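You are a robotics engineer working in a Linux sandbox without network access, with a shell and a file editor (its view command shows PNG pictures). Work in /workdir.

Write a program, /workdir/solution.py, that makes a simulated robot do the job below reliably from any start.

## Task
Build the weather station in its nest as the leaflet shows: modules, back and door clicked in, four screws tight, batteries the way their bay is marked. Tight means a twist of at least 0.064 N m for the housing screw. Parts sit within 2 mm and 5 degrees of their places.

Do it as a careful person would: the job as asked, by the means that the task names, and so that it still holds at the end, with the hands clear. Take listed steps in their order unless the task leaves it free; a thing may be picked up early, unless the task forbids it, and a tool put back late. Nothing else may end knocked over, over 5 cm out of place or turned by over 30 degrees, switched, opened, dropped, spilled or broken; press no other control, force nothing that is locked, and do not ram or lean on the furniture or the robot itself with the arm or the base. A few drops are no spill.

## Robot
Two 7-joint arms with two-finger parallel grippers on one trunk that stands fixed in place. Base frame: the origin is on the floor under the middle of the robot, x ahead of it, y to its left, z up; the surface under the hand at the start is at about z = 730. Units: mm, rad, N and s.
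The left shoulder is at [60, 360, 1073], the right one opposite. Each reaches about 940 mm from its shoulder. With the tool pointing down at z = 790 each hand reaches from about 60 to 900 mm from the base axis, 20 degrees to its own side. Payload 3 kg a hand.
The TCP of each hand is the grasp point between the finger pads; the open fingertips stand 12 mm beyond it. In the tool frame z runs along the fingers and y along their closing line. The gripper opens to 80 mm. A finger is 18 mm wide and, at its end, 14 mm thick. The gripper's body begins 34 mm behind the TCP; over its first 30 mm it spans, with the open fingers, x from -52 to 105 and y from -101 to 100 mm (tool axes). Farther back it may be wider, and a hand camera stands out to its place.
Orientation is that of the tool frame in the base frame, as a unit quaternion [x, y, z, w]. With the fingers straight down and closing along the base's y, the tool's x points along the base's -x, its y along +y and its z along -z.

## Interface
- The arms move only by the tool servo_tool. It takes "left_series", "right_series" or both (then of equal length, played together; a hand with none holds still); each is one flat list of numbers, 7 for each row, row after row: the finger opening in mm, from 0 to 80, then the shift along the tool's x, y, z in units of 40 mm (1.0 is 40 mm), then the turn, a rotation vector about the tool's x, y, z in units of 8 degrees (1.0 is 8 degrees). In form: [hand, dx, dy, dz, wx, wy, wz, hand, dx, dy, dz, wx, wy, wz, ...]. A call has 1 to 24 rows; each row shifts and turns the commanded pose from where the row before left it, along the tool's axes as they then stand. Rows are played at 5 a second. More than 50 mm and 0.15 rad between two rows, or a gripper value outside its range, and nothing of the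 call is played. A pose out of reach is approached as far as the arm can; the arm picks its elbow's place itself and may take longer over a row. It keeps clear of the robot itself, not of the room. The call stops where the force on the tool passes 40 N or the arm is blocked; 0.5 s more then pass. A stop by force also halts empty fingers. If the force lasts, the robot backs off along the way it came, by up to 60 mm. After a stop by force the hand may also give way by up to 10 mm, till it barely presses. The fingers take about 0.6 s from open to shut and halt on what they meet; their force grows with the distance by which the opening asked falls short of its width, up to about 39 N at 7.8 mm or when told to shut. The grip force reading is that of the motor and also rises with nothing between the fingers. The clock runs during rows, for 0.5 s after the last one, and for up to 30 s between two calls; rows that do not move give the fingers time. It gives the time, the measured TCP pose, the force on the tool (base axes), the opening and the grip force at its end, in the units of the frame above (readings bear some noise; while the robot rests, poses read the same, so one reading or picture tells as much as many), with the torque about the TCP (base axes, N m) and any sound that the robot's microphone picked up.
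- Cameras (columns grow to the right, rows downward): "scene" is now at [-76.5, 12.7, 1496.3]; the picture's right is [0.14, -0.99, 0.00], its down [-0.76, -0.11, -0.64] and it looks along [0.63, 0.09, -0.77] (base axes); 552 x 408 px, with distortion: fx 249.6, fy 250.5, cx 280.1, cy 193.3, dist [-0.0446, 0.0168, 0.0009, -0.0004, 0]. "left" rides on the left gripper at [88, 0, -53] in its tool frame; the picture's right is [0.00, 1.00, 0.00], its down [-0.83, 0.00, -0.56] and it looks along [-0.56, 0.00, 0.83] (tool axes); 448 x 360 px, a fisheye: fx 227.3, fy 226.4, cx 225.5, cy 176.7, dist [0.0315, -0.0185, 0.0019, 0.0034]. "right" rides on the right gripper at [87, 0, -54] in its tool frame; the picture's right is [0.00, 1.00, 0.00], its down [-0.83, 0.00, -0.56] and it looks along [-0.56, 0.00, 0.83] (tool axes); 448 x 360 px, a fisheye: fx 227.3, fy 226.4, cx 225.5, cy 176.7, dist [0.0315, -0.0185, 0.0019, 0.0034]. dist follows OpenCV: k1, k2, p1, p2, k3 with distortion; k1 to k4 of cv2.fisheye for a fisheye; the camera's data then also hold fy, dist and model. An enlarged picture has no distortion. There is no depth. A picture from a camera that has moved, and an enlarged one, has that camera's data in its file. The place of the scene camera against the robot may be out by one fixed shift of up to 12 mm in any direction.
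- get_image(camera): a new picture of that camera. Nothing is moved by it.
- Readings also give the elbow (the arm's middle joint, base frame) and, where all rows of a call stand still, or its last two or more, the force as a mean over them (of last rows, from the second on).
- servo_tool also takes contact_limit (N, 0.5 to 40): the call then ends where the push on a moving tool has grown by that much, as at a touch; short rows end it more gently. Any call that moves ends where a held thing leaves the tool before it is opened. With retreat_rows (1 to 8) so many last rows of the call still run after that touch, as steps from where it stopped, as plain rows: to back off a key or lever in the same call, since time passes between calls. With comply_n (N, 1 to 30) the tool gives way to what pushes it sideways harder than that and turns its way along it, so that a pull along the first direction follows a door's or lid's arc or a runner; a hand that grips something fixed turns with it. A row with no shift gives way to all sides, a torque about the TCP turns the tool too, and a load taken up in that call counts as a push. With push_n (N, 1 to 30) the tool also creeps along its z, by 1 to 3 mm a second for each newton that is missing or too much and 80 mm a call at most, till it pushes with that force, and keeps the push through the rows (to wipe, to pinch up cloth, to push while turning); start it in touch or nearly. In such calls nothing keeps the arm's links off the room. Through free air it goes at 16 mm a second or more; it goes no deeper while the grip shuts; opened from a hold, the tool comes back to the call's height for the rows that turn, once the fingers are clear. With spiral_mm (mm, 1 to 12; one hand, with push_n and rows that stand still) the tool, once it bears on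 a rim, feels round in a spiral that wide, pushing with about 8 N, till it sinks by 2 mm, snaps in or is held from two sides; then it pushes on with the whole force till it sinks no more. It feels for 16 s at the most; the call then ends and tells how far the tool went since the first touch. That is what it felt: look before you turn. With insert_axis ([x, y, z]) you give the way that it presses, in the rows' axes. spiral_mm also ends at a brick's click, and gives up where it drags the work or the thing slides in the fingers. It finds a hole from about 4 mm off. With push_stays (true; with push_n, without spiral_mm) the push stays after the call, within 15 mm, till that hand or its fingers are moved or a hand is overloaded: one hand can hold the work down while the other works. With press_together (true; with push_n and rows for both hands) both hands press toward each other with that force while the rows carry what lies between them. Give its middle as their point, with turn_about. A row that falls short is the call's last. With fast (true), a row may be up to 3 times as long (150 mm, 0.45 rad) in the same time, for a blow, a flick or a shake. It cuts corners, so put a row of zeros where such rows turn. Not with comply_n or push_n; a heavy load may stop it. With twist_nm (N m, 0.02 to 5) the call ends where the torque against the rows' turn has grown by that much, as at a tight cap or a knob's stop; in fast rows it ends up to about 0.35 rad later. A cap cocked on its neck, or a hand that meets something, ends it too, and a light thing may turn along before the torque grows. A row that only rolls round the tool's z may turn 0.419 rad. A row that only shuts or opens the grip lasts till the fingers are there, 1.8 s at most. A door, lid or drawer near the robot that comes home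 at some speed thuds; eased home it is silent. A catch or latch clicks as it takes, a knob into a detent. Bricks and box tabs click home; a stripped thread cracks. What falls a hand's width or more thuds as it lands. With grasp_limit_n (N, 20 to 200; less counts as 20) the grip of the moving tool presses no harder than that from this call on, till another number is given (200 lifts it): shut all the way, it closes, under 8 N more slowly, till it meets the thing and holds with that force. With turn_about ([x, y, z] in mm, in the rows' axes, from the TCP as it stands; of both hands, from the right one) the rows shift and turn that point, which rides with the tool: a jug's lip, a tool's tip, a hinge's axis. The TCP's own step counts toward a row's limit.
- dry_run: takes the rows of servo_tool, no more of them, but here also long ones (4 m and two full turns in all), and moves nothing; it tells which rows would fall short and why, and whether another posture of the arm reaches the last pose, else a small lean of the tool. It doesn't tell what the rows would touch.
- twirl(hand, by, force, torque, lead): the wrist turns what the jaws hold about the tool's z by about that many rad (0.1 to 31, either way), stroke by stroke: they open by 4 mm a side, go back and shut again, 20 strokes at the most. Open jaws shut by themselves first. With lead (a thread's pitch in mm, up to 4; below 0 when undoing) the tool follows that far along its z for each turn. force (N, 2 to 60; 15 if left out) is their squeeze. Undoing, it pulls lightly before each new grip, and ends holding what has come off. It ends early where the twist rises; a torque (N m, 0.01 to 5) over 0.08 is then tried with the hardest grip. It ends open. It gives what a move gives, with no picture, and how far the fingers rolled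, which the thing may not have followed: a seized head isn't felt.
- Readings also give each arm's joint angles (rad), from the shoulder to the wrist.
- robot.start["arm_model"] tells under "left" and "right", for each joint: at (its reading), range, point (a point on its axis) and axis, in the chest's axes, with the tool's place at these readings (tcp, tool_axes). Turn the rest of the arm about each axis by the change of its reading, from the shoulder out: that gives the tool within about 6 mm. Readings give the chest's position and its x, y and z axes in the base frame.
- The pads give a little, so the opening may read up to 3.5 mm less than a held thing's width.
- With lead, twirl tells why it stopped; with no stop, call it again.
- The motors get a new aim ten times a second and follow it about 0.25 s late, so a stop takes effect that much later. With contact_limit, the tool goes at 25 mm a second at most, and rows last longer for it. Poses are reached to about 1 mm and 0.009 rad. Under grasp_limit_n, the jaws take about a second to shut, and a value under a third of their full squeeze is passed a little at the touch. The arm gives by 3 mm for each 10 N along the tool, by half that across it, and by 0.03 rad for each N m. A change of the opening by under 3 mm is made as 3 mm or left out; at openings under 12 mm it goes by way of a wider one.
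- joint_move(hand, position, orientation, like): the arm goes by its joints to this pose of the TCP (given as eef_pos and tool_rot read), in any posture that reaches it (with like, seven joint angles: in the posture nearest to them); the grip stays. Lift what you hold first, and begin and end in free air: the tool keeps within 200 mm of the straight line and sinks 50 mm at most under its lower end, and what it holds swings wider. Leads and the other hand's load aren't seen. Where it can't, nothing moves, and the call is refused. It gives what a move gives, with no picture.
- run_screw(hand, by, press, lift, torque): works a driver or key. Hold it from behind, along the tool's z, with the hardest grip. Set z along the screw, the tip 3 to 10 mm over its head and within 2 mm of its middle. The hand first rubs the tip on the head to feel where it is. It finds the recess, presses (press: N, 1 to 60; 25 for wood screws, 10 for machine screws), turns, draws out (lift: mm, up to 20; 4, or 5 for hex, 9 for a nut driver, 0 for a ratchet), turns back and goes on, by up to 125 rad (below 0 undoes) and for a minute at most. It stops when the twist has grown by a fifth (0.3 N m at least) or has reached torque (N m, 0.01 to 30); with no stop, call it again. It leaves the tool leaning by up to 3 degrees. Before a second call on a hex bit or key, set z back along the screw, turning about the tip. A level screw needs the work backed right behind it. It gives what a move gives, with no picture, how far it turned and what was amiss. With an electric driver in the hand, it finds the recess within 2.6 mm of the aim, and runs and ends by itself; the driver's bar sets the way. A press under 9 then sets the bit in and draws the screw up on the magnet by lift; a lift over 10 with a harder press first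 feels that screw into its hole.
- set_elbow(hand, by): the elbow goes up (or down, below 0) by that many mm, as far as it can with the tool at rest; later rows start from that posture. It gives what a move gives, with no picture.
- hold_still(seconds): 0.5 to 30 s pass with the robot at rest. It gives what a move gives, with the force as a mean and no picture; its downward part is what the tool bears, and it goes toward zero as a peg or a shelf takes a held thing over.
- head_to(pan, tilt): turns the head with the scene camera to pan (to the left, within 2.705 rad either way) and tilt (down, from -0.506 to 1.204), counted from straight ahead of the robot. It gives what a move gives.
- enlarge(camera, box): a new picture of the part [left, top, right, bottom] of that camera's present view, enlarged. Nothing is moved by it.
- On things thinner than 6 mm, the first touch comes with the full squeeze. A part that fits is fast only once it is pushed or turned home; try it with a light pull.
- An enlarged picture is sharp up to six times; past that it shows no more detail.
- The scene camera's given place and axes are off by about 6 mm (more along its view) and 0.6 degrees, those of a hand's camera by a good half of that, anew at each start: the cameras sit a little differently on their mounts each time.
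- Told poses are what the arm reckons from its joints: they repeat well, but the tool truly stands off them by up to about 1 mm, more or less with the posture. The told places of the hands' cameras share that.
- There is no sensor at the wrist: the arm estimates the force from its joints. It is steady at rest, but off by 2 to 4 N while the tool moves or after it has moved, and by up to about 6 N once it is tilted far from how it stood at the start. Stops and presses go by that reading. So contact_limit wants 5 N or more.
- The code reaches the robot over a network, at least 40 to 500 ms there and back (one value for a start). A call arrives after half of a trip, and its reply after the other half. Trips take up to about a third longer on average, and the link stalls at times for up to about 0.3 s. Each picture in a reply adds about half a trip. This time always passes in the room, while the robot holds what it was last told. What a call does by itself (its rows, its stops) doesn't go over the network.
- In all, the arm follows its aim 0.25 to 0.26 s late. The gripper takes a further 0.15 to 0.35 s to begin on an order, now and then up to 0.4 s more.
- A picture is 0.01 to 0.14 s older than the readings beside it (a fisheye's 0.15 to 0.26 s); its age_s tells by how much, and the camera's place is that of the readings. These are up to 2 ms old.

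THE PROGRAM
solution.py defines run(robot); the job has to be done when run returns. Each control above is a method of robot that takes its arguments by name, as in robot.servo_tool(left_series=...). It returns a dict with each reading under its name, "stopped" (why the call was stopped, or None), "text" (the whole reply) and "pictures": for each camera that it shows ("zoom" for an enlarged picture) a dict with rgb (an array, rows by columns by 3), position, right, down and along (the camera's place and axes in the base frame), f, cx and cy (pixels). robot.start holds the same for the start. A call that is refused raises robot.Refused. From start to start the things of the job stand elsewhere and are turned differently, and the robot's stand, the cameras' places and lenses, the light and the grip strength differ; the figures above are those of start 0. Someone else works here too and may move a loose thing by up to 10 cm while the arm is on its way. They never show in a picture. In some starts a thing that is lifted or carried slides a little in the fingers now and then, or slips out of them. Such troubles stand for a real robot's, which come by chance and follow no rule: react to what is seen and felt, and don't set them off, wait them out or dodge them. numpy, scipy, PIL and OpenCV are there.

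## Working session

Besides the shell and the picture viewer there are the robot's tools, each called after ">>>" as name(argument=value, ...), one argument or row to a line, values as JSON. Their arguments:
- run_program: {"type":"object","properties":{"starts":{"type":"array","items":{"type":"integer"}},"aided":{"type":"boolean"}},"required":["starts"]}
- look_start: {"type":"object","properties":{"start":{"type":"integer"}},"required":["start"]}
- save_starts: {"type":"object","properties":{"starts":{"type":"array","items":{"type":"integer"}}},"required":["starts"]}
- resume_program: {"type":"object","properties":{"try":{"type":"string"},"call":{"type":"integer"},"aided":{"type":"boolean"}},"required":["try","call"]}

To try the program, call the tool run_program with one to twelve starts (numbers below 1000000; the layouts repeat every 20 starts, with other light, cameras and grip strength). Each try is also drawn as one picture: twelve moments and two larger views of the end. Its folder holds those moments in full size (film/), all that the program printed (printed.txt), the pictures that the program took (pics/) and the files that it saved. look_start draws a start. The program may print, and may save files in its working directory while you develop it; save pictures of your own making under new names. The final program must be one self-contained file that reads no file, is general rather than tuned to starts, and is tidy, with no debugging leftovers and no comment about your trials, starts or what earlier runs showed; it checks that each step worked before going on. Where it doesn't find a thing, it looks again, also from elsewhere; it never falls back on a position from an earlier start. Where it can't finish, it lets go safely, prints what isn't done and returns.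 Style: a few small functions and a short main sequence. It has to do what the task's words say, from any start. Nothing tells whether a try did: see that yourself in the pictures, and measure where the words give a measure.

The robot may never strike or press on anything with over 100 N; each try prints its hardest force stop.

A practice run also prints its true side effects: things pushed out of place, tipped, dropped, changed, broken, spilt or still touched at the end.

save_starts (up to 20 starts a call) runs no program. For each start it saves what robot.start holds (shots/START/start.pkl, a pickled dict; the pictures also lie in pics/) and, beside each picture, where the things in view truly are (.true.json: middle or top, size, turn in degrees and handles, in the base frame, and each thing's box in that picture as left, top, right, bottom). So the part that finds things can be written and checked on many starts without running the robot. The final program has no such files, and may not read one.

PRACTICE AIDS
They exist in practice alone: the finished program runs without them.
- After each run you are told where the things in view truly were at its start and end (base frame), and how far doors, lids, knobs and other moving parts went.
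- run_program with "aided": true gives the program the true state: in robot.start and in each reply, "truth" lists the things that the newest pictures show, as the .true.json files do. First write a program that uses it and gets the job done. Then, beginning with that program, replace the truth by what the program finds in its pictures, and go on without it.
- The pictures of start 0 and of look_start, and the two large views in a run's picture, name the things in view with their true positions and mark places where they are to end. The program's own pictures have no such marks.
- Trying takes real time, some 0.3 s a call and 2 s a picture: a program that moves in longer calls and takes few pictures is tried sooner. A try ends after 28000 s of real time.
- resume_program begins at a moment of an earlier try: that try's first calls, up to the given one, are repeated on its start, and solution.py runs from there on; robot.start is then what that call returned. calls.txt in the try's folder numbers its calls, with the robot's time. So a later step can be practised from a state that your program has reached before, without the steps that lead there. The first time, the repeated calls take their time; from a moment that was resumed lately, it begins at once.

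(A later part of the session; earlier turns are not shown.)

```bash
cd /workdir && cat src/d_*.py src/e_*.py
```

```text
# ------------------------------------------------- how each part is handled

@dataclass
class Grip:
    """Where the fingertips go on a part, to "fit" it, to "pass" it to the other hand, or only to "shift" it.

    width is the opening that is read in the hold; slack, how much higher the fingers may be held up."""
    role: str
    tips: np.ndarray
    width: float
    opening: float
    slack: float = 2.0


def fitting(point, yaw, width, frame=np.eye(4)):
    """A grip from above, with the hand either way round."""
    return [Grip("fit", frame @ hand_at(point, yaw + flip), width, min(width + 11, 80)) for flip in (0, 180)]


def tipped(along, tilt):
    """The level frame at this point of the z axis of a part that lies tipped about its x."""
    return at(z=along) @ turn(x=-tilt)


def passing(tilt, along, depth, width, yaws=(-90,)):
    """A grip from above on a tipped part, which leaves room for the grip that fits it."""
    return [Grip("pass", tipped(along, tilt) @ hand_at((0, 0, -depth), yaw), width, width + 11, 1.5) for yaw in yaws]


def resting(shape, *tilts):
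    """The shape's poses over the origin of a level top, tipped about its x by these angles."""
    outlines = [apply(turn(x=tilt), corners_of(shape))[:, 1:] for tilt in tilts]
    return [(shape, at(0, -(yz.min(0) + yz.max(0))[0] / 2, -yz[:, 1].min()) @ turn(x=tilt))
            for yz, tilt in zip(outlines, tilts)]


@dataclass
class Part:
    """stop: how far over its seat the part is let go; slack: how much higher it may be held up and yet be in.

    spin: the smallest turn about its z that leaves it the same.
    rests: the ways it may be laid out, each with what is then seen; tumbles: further ways after a fall."""
    name: str
    shape: list
    grips: list
    stop: float
    slack: float
    spin: int = 360
    rests: list = None
    tumbles: tuple = ()


glass = Part("display glass", GLASS, fitting((0, -4.7, 0.5), 90, 42.2), 10, 1.7)
backlight = Part("backlight", BACKLIGHT, fitting((0, -4.7, 0.5), 90, 42.2), 7, 1.7)
speaker = Part("speaker", SPEAKER,
               fitting((0, 0, 9.2), 0, 13) + passing(119, -5, 7, 25) + passing(180, 4, 0, 25),
               0, 2.1, spin=30, tumbles=(119, 180))
board = Part("main board", BOARD, fitting((0, 26, 3), 90, 17.2), 0, 2)
keys = Part("key block", KEYS,
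            fitting((0, 0, 6), 90, 38.7) + passing(90, -5, 4, 38.7) + passing(180, 8, 0, 11, (0,)),
            0, 1.7, spin=180, tumbles=(90, 180))
radio = Part("radio module", RADIO,
             fitting((0, 0, 5), 90, 29) + passing(90, -5.8, 6, 29) + passing(-90, -5.8, 6, 29, (90,))
             + passing(180, 6, 0, 17, (0, 180)),
             1, 1.4, tumbles=(90, -90, 180))
pressure = Part("pressure module", PRESSURE,
                fitting((0, 0, 5.4), 90, 13.2) + passing(90, -5.5, 5, 13.2) + passing(180, 3, 0, 13.2, (0,)),
                1, 1.4, spin=90, rests=resting(PRESSURE, 0, 90), tumbles=(180,))
back = Part("back", BACK, fitting((0, 10, 10), 90, 71), 1.5, 0.9)
screw = Part("screw", SCREW,
             fitting((0, 0, 11.8), 90, 6) + passing(80, -2, 1.2, 2) + passing(180, 7, 0, 2, (0,)),
             4, 3.5, spin=30, rests=[(RACKED, at(z=4))] + resting(SCREW, 80), tumbles=(0, 180))
battery = Part("battery", BATTERY, fitting((0, 0, -1.8), 90, 12.8, tipped(0, 90)), 15.3, 1.5, rests=resting(BATTERY, 90))
door = Part("battery door", DOOR, fitting((0, 0, 2.6), 90, 2), 1.3, 1.5, spin=180)
driver = Part("screwdriver", DRIVER, fitting((0, 0, 162.5), 90, 33.2) + passing(86.5, 126, 12, 28),
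              0, 0, spin=90, rests=resting(DRIVER, 86.5))


@dataclass
class Base:
    """What a part is fitted to, and its pose in the station."""
    shape: list
    pose: np.ndarray


@dataclass
class Seat:
    """A part's pose on its base, and where the fingertips are when they have clicked it home."""
    part: Part
    base: Base
    pose: np.ndarray
    press: np.ndarray = None


IN_FRONT, ON_BOARD, IN_BACK = Base(FRONT, at()), Base(BOARD, at(0, -3.15, 12.2)), Base(BACK, at(z=11))
HOUSING_SEATS = [
    Seat(glass, IN_FRONT, at(0, 15, 3.5)),
    Seat(backlight, IN_FRONT, at(0, 15, 6.5)),
    Seat(speaker, IN_FRONT, at(0, -96, 4)),
    Seat(board, IN_FRONT, ON_BOARD.pose),
    Seat(keys, ON_BOARD, at(0, 1, 1.6)),
    Seat(radio, ON_BOARD, at(0, -28, 1.6), hand_at((0, -28, 13.6), 90)),
    Seat(pressure, ON_BOARD, at(0, -55.9, 1.6), hand_at((0, -55.9, 13.6), 90)),
    Seat(back, IN_FRONT, IN_BACK.pose, hand_at((0, 20, 35), 90))]
SCREW_SEATS = [Seat(screw, IN_BACK, at(*hole, 12)) for hole in HOLES]
DOOR_SEAT = Seat(door, IN_BACK, at(0, 66.6, 21.7), hand_at((0, 66.6, 27.7), 0))
BAY_X, BAY_Y = (-9.1, 9.1), 66.5
# ------------------------------------------------- the robot

TIP = 12.0
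TABLE = 730.0
MAT = TABLE + 8
CLEAR = TABLE + 63


def camera_of(picture):
    camera = at(*picture["position"])
    camera[:3, :3] = Rotation.from_matrix(np.c_[picture["right"], picture["down"], picture["along"]]).as_matrix()
    return camera


class Camera:
    """carrier gives the told pose of what the camera rides on.

    Told poses are put right by a correction in the camera's frame, and a shift that the carrier shares."""

    def __init__(self, robot, name, carrier):
        self.robot, self.name, self.carrier = robot, name, carrier
        self.lens = robot.get_image(camera=name)["pictures"][name]
        self.mount = inv(carrier()) @ camera_of(self.lens)
        self.shift, self.correction = np.eye(4), np.eye(4)
        self.gain = balance(self.lens["rgb"])

    def look(self, points, margin):
        """An enlarged view of these points, and of margin mm round them."""
        seen = apply(inv(self.shift @ self.carrier() @ self.mount @ self.correction), np.atleast_2d(points))
        distance = norm(seen, axis=1, keepdims=True)
        if self.lens.get("model") == "fisheye":
            rays = seen[:, :2] / norm(seen[:, :2], axis=1, keepdims=True) * np.arccos(seen[:, 2:] / distance)
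        else:
            rays = seen[:, :2] / seen[:, 2:]
        centre, size = np.array([self.lens["cx"], self.lens["cy"]]), np.array(self.lens["rgb"].shape[1::-1])
        low = np.clip(centre + self.lens["f"] * (rays - margin / distance).min(0), 0, size - 40)
        high = np.clip(centre + self.lens["f"] * (rays + margin / distance).max(0), low + 40, size)
        picture = self.robot.enlarge(camera=self.name, box=[int(v) for v in (*low, *high)])["pictures"]["zoom"]
        return View(tones(balanced(picture["rgb"], self.gain)), self.shift @ camera_of(picture) @ self.correction,
                    picture["f"], (picture["cx"], picture["cy"]))


@dataclass
class Load:
    """A held part, and its pose in the tool frame: now, and as it was gripped."""
    part: Part
    grip: Grip
    pose: np.ndarray
    gripped: np.ndarray = None

    @property
    def slip(self):
        """Where the fingertips ought to be on the part, seen from where they are."""
        return at(z=-TIP) @ self.pose @ self.grip.tips

    def corners(self):
        return apply(self.pose, corners_of(self.part.shape))


class Arm:
    def __init__(self, cell, name, side):
        self.cell, self.name, self.side = cell, name, side
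        self.shoulder = np.array([60, 360 * side, 1073])
        self.home = hand_at((380, 520 * side, 950), -30 * side)
        self.camera = Camera(cell.robot, name, self.told_pose)
        self.jaws, self.load, self.posture = min(self.width, 80), None, None

    def reading(self, name):
        return self.cell.reply[f"{self.name}_{name}"]

    def told_pose(self):
        pose = at(*self.reading("eef_pos"))
        pose[:3, :3] = Rotation.from_quat(self.reading("tool_rot")).as_matrix()
        return pose

    @property
    def pose(self):
        return self.camera.shift @ self.told_pose()

    @property
    def width(self):
        return self.reading("opening")

    @property
    def other(self):
        return self.cell.arms[self.side > 0]

    def bearing(self, tool):
        dx, dy, _ = tool[:3, 3] - self.shoulder
        return np.degrees(np.arctan2(dy, dx))

    def easy_yaw(self, tool):
        """The yaw in the middle of the wrist's range, with the tool at this place."""
        return self.bearing(tool) - 45 * self.side

    def twist(self, tool):
        return abs(wrap(yaw_of(tool) - self.easy_yaw(tool)))

    def stretch(self, tool):
        """How far the arm's wrist is from its shoulder."""
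        wrist = apply(tool, [0, 0, -207]) - self.shoulder
        along = wrist @ tool[:3, 2]
        return np.hypot(along, norm(wrist - along * tool[:3, 2]) - 88)

    def outline(self):
        """Corners of the fingertips, then points round the gripper's body."""
        body = rect(104, 202) + rect(104, 70) + rect(50, 60, 80)
        return np.vstack([prism("", rect(18, self.jaws + 28), TIP).corners, prism("", body, -34).corners])

    def reaches(self, tool):
        """Whether the tool gets there, clear of the mat, the walls, and the leaflet and tall boxes behind the mat."""
        x, y, z = (apply(tool, self.outline()) - (*self.cell.station[:2, 3], TABLE)).T
        room = np.minimum(195 + 0.78 * z, 212 + np.maximum(y + 405, 0))
        return self.stretch(tool) < 712 and (x < room).all() and abs(y + 40).max() < 650 and z[4:].min() > 16

    def within_reach(self, tool):
        inward = (self.shoulder - tool[:3, 3]) * [1, 1, 0]
        return next(near for near in (at(*inward * share) @ tool for share in np.arange(0, 1, 0.01))
                    if self.reaches(near))

    def overhang(self, tool):
        """How far the hand, turned like this, and its load hang below the TCP."""
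        corners = np.vstack([self.outline(), self.load.corners()]) if self.load else self.outline()
        return -(corners @ tool[2, :3]).min()

    def clear_height(self, tool):
        return CLEAR + self.overhang(tool)

    def over(self, tool):
        """That pose, raised to the height at which hand and load clear the work."""
        return at(z=self.clear_height(tool) - tool[2, 3]) @ tool

    def play(self, rows, **options):
        series = [float(value) for row in rows for value in (self.jaws, *row)]
        return self.cell.call("servo_tool", **{self.name + "_series": series}, **options)

    def move(self, *goals, unwind=False):
        """Goes through these poses in straight lines; with unwind, to the last one the wrist's easy way round."""
        def station(pose, yaw_near):
            lean, yaw = lean_and_yaw(pose @ DOWN)
            return np.r_[pose[:3, 3], lean[:2], wrap(yaw, yaw_near)]

        roll = np.degrees(self.reading("joint angles")[6])
        path = [station(self.pose, self.bearing(self.pose) + self.side * roll)]
        for goal in goals:
            end = station(goal, path[-1][5])
            if unwind and abs(end[5] - self.easy_yaw(goal)) > 186:
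                end = station(goal, self.easy_yaw(goal))
            way = end - path[-1]
            rows = int(max(norm(way[:3]) / 45, (norm(way[3:5]) + abs(way[5])) / 8.3)) + 1
            path += list(np.linspace(path[-1], end, rows + 1)[1:])
        poses = [at(*p[:3]) @ turn(*p[3:5]) @ turn(z=p[5]) @ DOWN for p in path]
        steps = [inv(a) @ b for a, b in zip(poses, poses[1:])]
        rows = [np.r_[step[:3, 3] / 40, rotvec(step) / 8] for step in steps] + [np.zeros(6)] * min(len(steps), 3)
        options = dict(contact_limit=30) if self.cell.wary else {}
        for k in range(0, len(rows), 24):
            if stopped := self.play(rows[k:k + 24], **options)["stopped"]:
                self.cell.wary |= "force" in stopped
                raise Trouble(f"the {self.name} hand was stopped: {stopped}")

    def is_at(self, goal):
        error = inv(goal) @ self.pose
        return norm(error[:3, 3]) < 4 and norm(rotvec(error)) < 2

    def go(self, *goals, unwind=False):
        """Moves, and makes sure that the hand arrives."""
        self.move(*goals, unwind=unwind)
        for _ in range(4):
            if not self.is_at(goals[-1]):
                self.move(goals[-1])
        if not self.is_at(goals[-1]):
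            raise Trouble(f"the {self.name} hand fell short of its aim")

    def rise(self):
        if (missing := self.clear_height(self.pose) - self.pose[2, 3]) > 5:
            self.go(at(z=missing) @ self.pose)

    def travel(self, goal):
        """Goes to a pose over the top of the work; far moves and turns are made away from what stands behind it."""
        if goal is not self.home and not self.other.load:
            self.other.park()
        self.rise()
        start, level = self.pose, max(self.clear_height(self.pose), self.clear_height(goal), goal[2, 3])
        path = [at(z=max(level - start[2, 3], 0)) @ start, at(z=level - goal[2, 3]) @ goal]
        if norm(rotvec(inv(start) @ goal)) > 10 or norm((goal - start)[:2, 3]) > 80 or self.twist(goal) > 150:
            path[1:1] = [at(x=min(self.cell.station[0, 3] + 95 - pose[0, 3], 0)) @ pose for pose in path]
        path.append(goal)
        self.go(*[b for a, b in zip([start] + path, path[:-1]) if not np.allclose(a, b)], goal, unwind=True)

    def park(self):
        """Takes the hand out of the way, and unwinds the shoulder if its joints have drifted."""
        if not self.is_at(self.home):
            self.travel(self.home)
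        self.posture = self.posture or list(self.reading("joint angles"))
        if abs(self.reading("joint angles")[2] - self.posture[2]) > 0.6:
            with contextlib.suppress(self.cell.robot.Refused):
                self.cell.call("joint_move", hand=self.name, position=self.reading("eef_pos"),
                               orientation=self.reading("tool_rot"), like=self.posture)

    def lower(self, goal, start, up=UP):
        """Goes in short steps from start mm before the goal to it; gives how far before it the hand was held up."""
        self.go(at(*up * start) @ goal)
        for height in np.linspace(start, 0, int(start / 3.5) + 2)[1:]:
            self.move(at(*up * height) @ goal)
            left = (self.pose - goal)[:3, 3] @ up
            if left > height + 2:
                break
        if left > height + 1:
            self.move(at(*up * (left - height)) @ self.pose)
        return left

    def press(self):
        """Pushes harder by steps till a catch clicks, easing off whatever would drag the work sideways."""
        start = self.pose
        for options in [dict(push_n=force) for force in (8, 14, 20, 25, 30, 30)] + [{}, {}]:
            if not self.cell.clicked:
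                force = np.array(self.reading("contact_force"))
                dx, dy, _ = ((start - self.pose)[:3, 3] + 0.15 * force) @ start[:3, :3]
                self.play([np.array([dx, dy, 0 if options else 1.2, 0, 0, 0]) / 40] + [np.zeros(6)] * 5, **options)

    def roll(self, angle, step):
        rows = int(abs(angle) / step) + 1
        self.play([np.array([0, 0, 0, 0, 0, angle / rows / 8])] * rows)

    def grip(self, jaws):
        self.jaws = jaws
        self.play([np.zeros(6)])

    def holds(self):
        return bool(self.load) and self.width > max(self.load.grip.width - 4, 0.6)

    def close_on(self, part, grip, pose):
        """Shuts the fingers, which centre the part and square it up, and notes how it then lies in them."""
        self.grip(0)
        slip = Load(part, grip, inv(self.pose) @ pose).slip
        held = at(slip[0, 3], 0, slip[2, 3] + TIP) @ turn(y=rotvec(slip)[1]) @ inv(grip.tips)
        self.load = Load(part, grip, held, held)
        if not self.holds() or self.width > grip.opening - 6:
            self.release()
            raise Trouble(f"the {part.name} was not gripped")

    def release(self):
        self.load = None
        self.grip(min(self.width + 10, 80))

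    def look(self, points, margin):
        view = self.camera.look(points, margin)
        view.hide(fingers(self.width), self.pose)
        return view

    def check_load(self, *details):
        """Looks at how the part really lies in the fingers, and closely at these points of it; tells if that is clear."""
        load = self.load
        if not self.holds():
            raise Trouble(f"the {load.part.name} has slipped out")
        views = [self.look(apply(self.pose @ load.pose, points), 12) for points in (corners_of(load.part.shape), *details)]
        for view in views:
            view.camera = self.camera.mount @ self.camera.correction
        slides = [at(), at(z=5), at(z=10), turn(x=2), turn(x=-2), turn(y=4), turn(y=-4), turn(y=12), turn(y=-12)]
        guesses = [load.gripped] + [slide @ load.pose for slide in slides if not is_tiny(load.part.shape)]
        pose, quality = best_fit(views, load.part.shape, guesses, np.array([0.4, 0.2, 1.2, 0.4, 2, 0.6]))
        if quality > 0.35:
            load.pose = pose
        return quality > 0.35 or is_tiny(load.part.shape)


class Cell:
    """The robot, and what it knows of the workplace."""

    def __init__(self, robot):
        self.robot, self.clicked, self.wary = robot, False, False
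        self.station = at(570, 0, TABLE + 15)
        self.seated, self.blocked, self.last_seen, self.first_taken = [], [], {}, {}
        self.call("head_to", pan=0, tilt=0.8)
        self.head = Camera(robot, "scene", at)
        self.arms = [Arm(self, "left", 1), Arm(self, "right", -1)]

    def call(self, tool, **arguments):
        self.reply = getattr(self.robot, tool)(**arguments)
        self.clicked |= "snap" in self.reply["text"]
        return self.reply

    def park(self):
        for arm in sorted(self.arms, key=lambda arm: -arm.pose[2, 3]):
            arm.park()
```

```bash
cd /workdir && cat src/f_*.py src/g_*.py
```

```text
# ------------------------------------------------- finding things

def square(middle, half):
    return np.array([(*corner, 0) for corner in rect(2 * half, 2 * half)]) + middle


def middle_of(shape, pose):
    return apply(pose, extent(shape)[0])


def in_nest(cell, points, margin=0):
    return (abs(apply(inv(cell.station), points)[..., :2]) < (50 + margin, 125 + margin)).all(-1)


def hover(arm, point, yaw, extra=0.0, aside=np.eye(4)):
    """Brings the hand over a point, or as near to that as it gets."""
    tool = hand_at((*point[:2], 0), yaw) @ aside
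    arm.travel(arm.within_reach(at(z=arm.clear_height(tool) + extra) @ tool))


def feel_level(arm, station):
    """How much higher than expected the shut fingers meet the nest's plate."""
    tool = hand_at(apply(station, (-48, 40, TIP + 1.3)), 0)
    arm.grip(0)
    arm.travel(at(z=50) @ tool)
    excess = arm.lower(at(z=-6) @ tool, 15) - 6
    arm.rise()
    return excess


def spot_station(cell):
    cell.park()
    view = cell.head.look(square(cell.station[:3, 3], 330), 0)
    return best_match(view, NEST, [cell.station @ turn(z=yaw) for yaw in range(-40, 41, 4)], 220)


def get_bearings(cell):
    """Finds the station, and corrects each camera and hand so that all of them have it at the same place."""
    seen = cell.station = spot_station(cell)
    for arm in cell.arms:
        arm.grip(60)
        hover(arm, cell.station[:3, 3], 0, 130)
        view = arm.look(apply(cell.station, corners_of(NEST)), 50)
        rough = best_match(view, NEST, [cell.station @ turn(z=yaw) for yaw in range(-6, 7, 2)], 60)
        views = [view for yaw in (0, -90, -180) for view in close_views(arm, FRONT, rough, yaw * arm.side)]
        correction, station = calibrate(views, rough)
        if fit(views, FRONT, station, np.ones(6))[1] < 0.5:
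            raise Trouble("the station is not seen clearly")
        if arm is cell.arms[0]:
            cell.station = station
        excess = feel_level(arm, station) * UP
        arm.camera.correction = arm.camera.correction @ at(*excess @ views[0].camera[:3, :3]) @ correction
        arm.camera.shift = at(*(cell.station - station)[:3, 3] - excess) @ arm.camera.shift
    cell.head.shift = at(*(cell.station - seen)[:3, 3]) @ cell.head.shift


@dataclass
class Sighting:
    """What is seen of a part, where, and how sure that is."""
    shape: list
    pose: np.ndarray
    score: float = 0.0

    @property
    def middle(self):
        return middle_of(self.shape, self.pose)


def likeliest(sightings, count):
    """The best of these that lie apart."""
    best = []
    for new in sorted(sightings, key=lambda sighting: -sighting.score):
        if len(best) < count and all(norm((new.middle - old.middle)[:2]) > 8 for old in best):
            best.append(new)
    return best


def leeway(shape):
    """How far a guess at a loose thing may be out. A tiny one shows too little to tell its height and slant."""
    return np.array([4, 4, 0.1, 0.3, 0.3, 8] if is_tiny(shape) else [4, 4, 3, 3, 3, 6])


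def sightings(cell, view, part, spots, reach):
    """Where round the spots the view seems to show a loose part of this kind.

    One that has been in hand may have fallen: it may lie any way up, and on the station."""
    view, fallen = copy.deepcopy(view), part.name in cell.first_taken
    for other, pose in cell.seated:
        if other is part:
            view.hide(part.shape, cell.station @ pose)
    for name, other in cell.last_seen.items():
        if name != part.name:
            view.hide(other.shape, other.pose)
    rests, places = part.rests or resting(part.shape, 0), [(*spot[:2], MAT) for spot in spots]
    if fallen:
        rests = rests + resting(part.shape, *part.tumbles)
        places += [(x, y, z + dz) for x, y, z in places if in_nest(cell, (x, y, z), reach) for dz in (14, 28, 42)]
    else:
        view.image[view.draw(NEST, cell.station)[0] == 0] = np.nan
    found = []
    for shape, rest in rests:
        yaws = range(0, 360, 4 if is_long(shape) else 10)
        matches = [Sighting(shape, pose, score) for place in places for score, pose in
                   search(view, shape, [at(*place) @ turn(z=yaw) @ rest for yaw in yaws], reach)]
        for seen in likeliest(matches, 25):
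            on_station = fallen and in_nest(cell, seen.middle, 10)
            seen.score *= 0.8 if on_station and not is_tiny(shape) else aloneness(view, shape, seen.pose)
            found += [seen] * (shape is not RACKED or not on_station)
    found = sorted(found, key=lambda seen: -seen.score)[:12]
    for seen in found:
        seen.score *= np.sqrt(fit([view], seen.shape, seen.pose, np.array([3, 3, 3, 4, 4, 6]), (3, 2, 1.2, 0.8))[1])
    return found


def likely_spots(cell, part):
    """Where the part was last, then where the head's camera seems to show it, then all over the bench."""
    if part.name in cell.last_seen:
        yield cell.last_seen[part.name].middle
        del cell.last_seen[part.name]
    cell.park()
    tiles = [apply(cell.station, (x, y, -7)) for y in (0, -220, 220, -440, 440) for x in (-110, 110)]
    half = 115 + extent(part.shape)[1]
    found = [seen for tile in tiles for seen in sightings(cell, cell.head.look(square(tile, half), 0), part, [tile], 115)]
    yield from [seen.middle for seen in likeliest(found, 3)] + tiles


def close_views(arm, shape, pose, yaw):
    """Two views of a thing, or of each end of a long one, with the hand turned as it will work there."""
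    corners, middle = corners_of(shape), extent(shape)[0]
    length = np.eye(3)[np.ptp(corners, axis=0).argmax()] * (np.ptp(corners, axis=0).max() / 2 - 25)
    views = []
    for spot in apply(pose, [middle - length, middle + length] if is_long(shape) else [middle]):
        for extra, aside in ((20, at(-55, 25)), (0, at())):
            hover(arm, spot, yaw, extra, aside)
            views.append(arm.look(spot, 48))
    return views


def identify(views, guess, eye):
    """Checks in close views what was seen from the eye; it may lie higher or lower, and aslant unless it is tiny."""
    shape, middle = guess.shape, guess.middle
    sight = (middle - eye) / (middle - eye)[2]
    tilts = [(0, 0)] if is_tiny(shape) else [(0, 0), (14, 0), (-14, 0), (0, 14), (0, -14)]
    trials = [at(*middle + dz * sight) @ turn(*tilt) @ at(*-middle) @ guess.pose for tilt in tilts for dz in (0, -8, 8, 4)]
    pose, quality = best_fit(views, shape, trials, leeway(shape))
    if is_tiny(shape):
        quality *= 1.5 * np.mean([aloneness(view, shape, pose) for view in views])
    return Sighting(shape, pose, quality + min(guess.score, 0.3) / 2)


def find(cell, part):
    """A loose part, and views of what lies round it."""
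    for spot in likely_spots(cell, part):
        arm = min(cell.arms, key=lambda arm: norm(spot - arm.shoulder))
        hover(arm, spot, arm.bearing(at(*spot)), 90)
        wide = arm.look(square(spot, 115 + extent(part.shape)[1]), 0)
        guesses = [cell.last_seen[part.name]] if part.name in cell.last_seen else []
        guesses += sightings(cell, wide, part, patch(spot, 80, 80).reshape(-1, 3), 42)
        for guess in likeliest([guess for guess in guesses if guess.score > 0.1], 3):
            views = close_views(arm, guess.shape, guess.pose, arm.bearing(at(*guess.middle)))
            seen = max((identify(views, rival, wide.camera[:3, 3]) for rival in guesses
                        if norm((rival.middle - guess.middle)[:2]) < 12), key=lambda seen: seen.score)
            if seen.score > 0.5:
                cell.last_seen[part.name] = Sighting(seen.shape, seen.pose)
                for view in [wide, *views]:
                    view.hide(seen.shape, seen.pose)
                return seen, [wide, *views]
    raise Lost(f"no {part.name} is to be found")


def locate(arm, seat, yaw):
    """Measures the seat's base from where the hand will work; gives the seat's pose."""
    cell, base = arm.cell, seat.base
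    guess = cell.station @ base.pose
    shape, pose = (base.shape, guess) if is_long(seat.part.shape) else (seat.part.shape, guess @ seat.pose)
    views = close_views(arm, shape, pose, yaw)
    pose, quality = fit(views, base.shape, guess, np.array([3, 3, 1.5, 0.2, 0.2, 1]))
    if quality < 0.3:
        cell.station = spot_station(cell)
        raise Trouble("the station is not where it was")
    cell.station = pose @ inv(base.pose)
    return pose @ seat.pose
# ------------------------------------------------- handling things

@dataclass
class Way:
    """A way to pick a part up; placer is the arm that will then fit it, if it needn't be shifted first."""
    part: Part
    shape: list
    pose: np.ndarray
    grip: Grip
    arm: Arm
    pitch: float
    placer: Arm = None

    @property
    def tool(self):
        tips = self.pose @ self.grip.tips
        corner = 9 * abs(np.sin(np.radians(self.pitch)))
        return at(z=corner) @ hand_at(tips[:3, 3], yaw_of(tips)) @ turn(y=self.pitch) @ at(z=-TIP)

    @property
    def last_grip(self):
        return self.grip if self.grip.role == "fit" else self.part.grips[0]


def placing_tool(arm, part, held, goal):
    """The tool's pose that brings a part held like this to the goal, the easiest way round."""
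    turns = (0, 180) if part.spin <= 180 else (0,)
    return min((goal @ turn(z=yaw) @ inv(held) for yaw in turns), key=arm.twist)


def planned_tool(arm, way, goal):
    return placing_tool(arm, way.part, at(z=TIP) @ inv(way.last_grip.tips), goal)


def shifting_grips(seen):
    """Grips from above all round a part, whichever way it lies."""
    corners = apply(seen.pose, corners_of(seen.shape))
    heading = np.degrees(np.arctan2(seen.pose[1, 0], seen.pose[0, 0]))
    for yaw in range(0, 360, 10):
        frame = hand_at((*seen.middle[:2], corners[:, 2].min() + 1), heading + yaw)
        seen_from_hand = apply(inv(frame), corners)
        length, width, height = np.ptp(seen_from_hand, axis=0)
        for along in np.linspace(-1, 1, 5) * (0.3 * length + 2) if width < 70 else []:
            tips = frame @ at(along, seen_from_hand[:, 1].min() + width / 2)
            yield Grip("shift", inv(seen.pose) @ tips, 0, width + 9, max(height - 4, 1.5))


def ways_to_take(cell, part, seen, goal):
    grips = [(grip, spin) for grip in part.grips for spin in range(0, 360, part.spin)]
    for (grip, spin), arm in itertools.product(grips + [(grip, 0) for grip in shifting_grips(seen)], cell.arms):
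        pose = seen.pose @ turn(z=spin)
        upright = -(pose @ grip.tips)[2, 2]
        ways = (Way(part, seen.shape, pose, grip, arm, pitch) for pitch in (0, 10, -10, 20, -20, 30, -30))
        if way := upright > 0.9 and next((way for way in ways if arm.reaches(way.tool)), None):
            placer, least = {"fit": (arm, 0.99), "pass": (arm.other, 0.96)}.get(grip.role, (None, 2))
            if upright > least and not way.pitch and placer.reaches(planned_tool(placer, way, goal)):
                way.placer = placer
            yield way


def crowding(way, views):
    """The share of the room for the fingers that other things take up; they are wider further up."""
    cell, gap = way.arm.cell, way.grip.opening / 2
    tips, knuckles = (apply(way.tool, [(x, side * (gap + y), z) for x in range(-10, 11, 5) for y in span for side in (-1, 1)])
                      for span, z in ((range(-1, 16, 2), TIP), (range(0, 43, 6), -6)))
    bottom = apply(way.pose, corners_of(way.shape))[:, 2].min()
    if bottom < MAT + 4 and in_nest(cell, tips, 6).any():
        return 0.5
    for name, other in cell.last_seen.items():
        points = apply(inv(other.pose), knuckles)
        if name != way.part.name and any(((points > solid.corners.min(0)) & (points < solid.corners.max(0))).all(1).any()
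                                         for solid in other.shape):
            return 0.5
    low = [colour for colour, top in (("wood", 0), ("mat", MAT), ("cream", MAT + 10)) if top < bottom + 4]
    return 1 - share_of(views, tips, *low)


def effort(way, views, goals):
    """Lower for ways that lead straight to the goals, with room for the fingers and an easy wrist."""
    tool, placer, cell = way.tool, way.placer, way.arm.cell
    failures = sum((tool[:3, 1] @ other[:3, 1]) ** 4 for other in cell.blocked if norm((tool - other)[:3, 3]) < 15)
    cost = 6 * np.sqrt(crowding(way, views)) + 3 * failures + abs(way.pitch) / 20 + (way.arm.twist(tool) / 180) ** 4
    if not placer:
        off_middle = norm((apply(tool, (0, 0, TIP)) - middle_of(way.shape, way.pose))[:2])
        return cost + 2 + way.arm.stretch(tool) / 1000 + way.grip.opening / 100 + off_middle / 25
    ends = [planned_tool(placer, way, goal) for goal in goals]
    return (cost + (placer.twist(ends[0]) / 180) ** 4 + max(map(placer.stretch, [tool, *ends])) / 1000
            + 0.5 * np.mean([not placer.reaches(end) for end in ends]))


def choose(cell, part, goals):
    """Finds a part and a way to bring it to the first goal; if it lies badly, it is laid down elsewhere first."""
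    for _ in range(4):
        seen, views = find(cell, part)
        ways = list(ways_to_take(cell, part, seen, goals[0]))
        if not ways:
            raise Lost(f"the {part.name} lies where no hand can take it")
        way = min(ways, key=lambda way: effort(way, views, goals))
        if way.placer and not in_nest(cell, seen.middle):
            return way
        spots = free_spots(cell, part, seen.pose)
        take(way)
        lay_aside(way.arm, spots)
    raise Trouble(f"the {part.name} can't be brought to lie well")


def take(way):
    """Measures the part anew from where the hand will grip it, and lifts it."""
    arm, part = way.arm, way.part
    arm.grip(way.grip.opening)
    views = close_views(arm, way.shape, way.pose, yaw_of(way.tool))
    way.pose, quality = fit(views, way.shape, way.pose, leeway(way.shape) * 0.6)
    if quality < 0.25:
        raise Trouble(f"the {part.name} is no longer where it was")
    arm.travel(arm.over(way.tool))
    arm.cell.blocked.append(way.tool)
    if arm.lower(way.tool, np.ptp(apply(way.pose, corners_of(part.shape))[:, 2]) + 10) > way.grip.slack:
        raise Trouble(f"the fingers have no room at the {part.name}")
    arm.close_on(part, way.grip, way.pose)
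    arm.cell.blocked.pop()
    arm.cell.first_taken.setdefault(part.name, way)
    arm.rise()
    arm.check_load()


def free_spots(cell, part, pose=None):
    """Spots of bare mat, each with the room that there is round it."""
    cell.park()
    view = cell.head.look(apply(cell.station, [(x, y, -7) for x in (-190, 150) for y in (-420, 420)]), 60)
    if pose is not None:
        view.hide(part.shape, pose)
    radius = extent(part.shape)[1] + 35
    near = np.array([(x, y, 0) for x, y in itertools.product(np.linspace(-radius, radius, 41), repeat=2)
                     if np.hypot(x, y) < radius])
    spots = [apply(cell.station, (x, y, -7)) for x in range(-150, 101, 25) for y in range(-375, 376, 25)]
    return [(spot, share_of([view], spot + near, "mat")) for spot in spots]


def set_down(arm, spots):
    """Lays the load on the freest spot that both hands reach."""
    def tool_at(spot):
        tool = hand_at(spot, arm.easy_yaw(at(*spot))) @ turn(y=np.clip(-rotvec(arm.load.slip)[1], -18, 18))
        return at(z=arm.overhang(tool)) @ tool

    def cost(choice):
        stretch = max(hand.stretch(tool_at(choice[0])) for hand in arm.cell.arms)
        return -choice[1] + max(stretch - 600, 0) / 10000 + (stretch > 690)

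    lay(arm, tool_at(min(spots, key=cost)[0]))


def lay(arm, tool):
    """Lowers the load till it lies, about where the tool has this pose, and lets go."""
    arm.travel(arm.over(tool))
    arm.lower(at(z=-2) @ tool, 14)
    let_go(arm)
    arm.rise()


def let_go(arm):
    arm.cell.last_seen[arm.load.part.name] = Sighting(arm.load.part.shape, arm.pose @ arm.load.pose)
    arm.release()


def hand_over(giver, grip):
    """The hand with the grip for passing is held level; the other one meets it from above, or from across."""
    taker, part = giver.other, giver.load.part
    level_arm, level_grip = (taker, grip) if grip.role == "pass" else (giver, giver.load.grip)
    level = turn(x=-90 * level_arm.side) @ hand_at((0, 0, 0), -90 * level_arm.side)
    meeting = at(giver.cell.station[0, 3] - 100, 0, 930) @ level @ inv(level_grip.tips)
    giver.travel(meeting @ inv(giver.load.pose))
    giver.move(meeting @ inv(giver.load.pose))
    pose = giver.pose @ giver.load.pose
    tool = pose @ grip.tips @ at(z=-TIP)
    taker.grip(grip.opening)
    taker.travel(tool @ at(z=-60))
    try:
        if taker.lower(tool, 20, -tool[:3, 2]) > grip.slack:
            raise Trouble(f"the fingers have no room at the {part.name}")
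        taker.close_on(part, grip, pose)
        giver.release()
    finally:
        empty = giver if taker.load else taker
        empty.go(empty.pose @ at(x=8))
        empty.go(empty.pose @ at(z=-60))
        empty.park()


def fetch(way):
    take(way)
    if way.placer is not way.arm:
        hand_over(way.arm, way.last_grip)


def put_back(arm):
    """Lays the load down where it lay at first."""
    way = arm.cell.first_taken[arm.load.part.name]
    arm.check_load()
    if (arm.load.grip.role, way.grip.role) == ("fit", "pass"):
        hand_over(arm, way.grip)
        arm = arm.other
    lay(arm, way.pose @ inv(arm.load.pose))


def lay_aside(arm, spots=None):
    """Long things go back where they came from, small ones onto a free spot."""
    if is_long(arm.load.part.shape) and arm.cell.first_taken[arm.load.part.name].placer:
        put_back(arm)
    else:
        set_down(arm, spots or free_spots(arm.cell, arm.load.part))


def bring_over(arm, goal):
    """Carries the load over its goal; gives the tool's pose that puts it there.

    The load is checked askew, so that the edges of the housing aren't taken for its own."""
    part = arm.load.part
    tool = placing_tool(arm, part, arm.load.pose, goal)
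    arm.travel(arm.over(min((tool @ turn(z=yaw) for yaw in (-15, 15)), key=arm.twist)))
    clear = arm.check_load()
    slip = arm.load.slip
    if not clear or abs(slip[0, 3]) > 5 or abs(slip[2, 3]) > 3 or norm(rotvec(slip)) > 7:
        raise Trouble(f"the {part.name} has slid in the fingers")
    tool = placing_tool(arm, part, arm.load.pose, goal)
    arm.go(arm.over(tool))
    return tool


def insert(arm, goal):
    """Lowers the load into its seat; where it is held up, it is lifted and aimed anew."""
    part, arm.cell.clicked = arm.load.part, False
    for aside in [(0, 0)] * 2 + disc(0.8)[::6] + disc(1.6)[2::4]:
        excess = arm.lower(at(*aside, part.stop - 1.5) @ bring_over(arm, goal), 16) - 1.5
        if excess < part.slack or arm.cell.clicked:
            return
    raise Trouble(f"the {part.name} does not go in")


def slant_in(arm, goal):
    """Lowers a battery plus end first, and slides that end up to the wall so that the other one clears the rim."""
    insert(arm, goal @ at(z=-2.2) @ turn(x=7))
    arm.move(at(*goal[:3, 2] * 3.7) @ arm.pose)


def click_home(arm, tips):
    """Presses a part home with the shut fingers."""
    tool = min((tips @ turn(z=yaw) @ at(z=-TIP) for yaw in (0, 180)), key=arm.twist)
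    arm.rise()
    arm.grip(0)
    arm.travel(arm.over(tool))
    arm.lower(tool, 12)
    arm.press()
    if not arm.cell.clicked:
        raise Trouble("it does not click home")


def thread(arm, goal):
    """Turns a screw most of the way in with the fingers, three quarters of a turn at a time."""
    start = hand_at(goal[:3, 3] + (14.5 + TIP) * UP, arm.easy_yaw(goal) + 135)
    for _ in range(6):
        arm.go(start, unwind=True)
        arm.grip(0)
        if not 4.5 < arm.width < 9:
            raise Trouble("the screw does not stand in its hole")
        arm.roll(270, 15)
        arm.release()
        arm.roll(-wrap(yaw_of(start) - yaw_of(arm.pose), 135), 23)


def check_seated(arm, part, goal, yaw):
    """A part without a catch must be seen to lie in its seat, and square."""
    arm.rise()
    arm.grip(50)
    pose, quality = fit(close_views(arm, part.shape, goal, yaw), part.shape, goal, np.array([2, 2, 1.5, 1, 1, 2]))
    offset = middle_of(part.shape, pose) - middle_of(part.shape, goal)
    if quality < 0.25 or norm(rotvec(inv(goal) @ pose)) > 4 or norm(offset[:2]) > 2.5 or offset[2] > 1.8:
        raise Trouble(f"the {part.name} is not in its seat")
```

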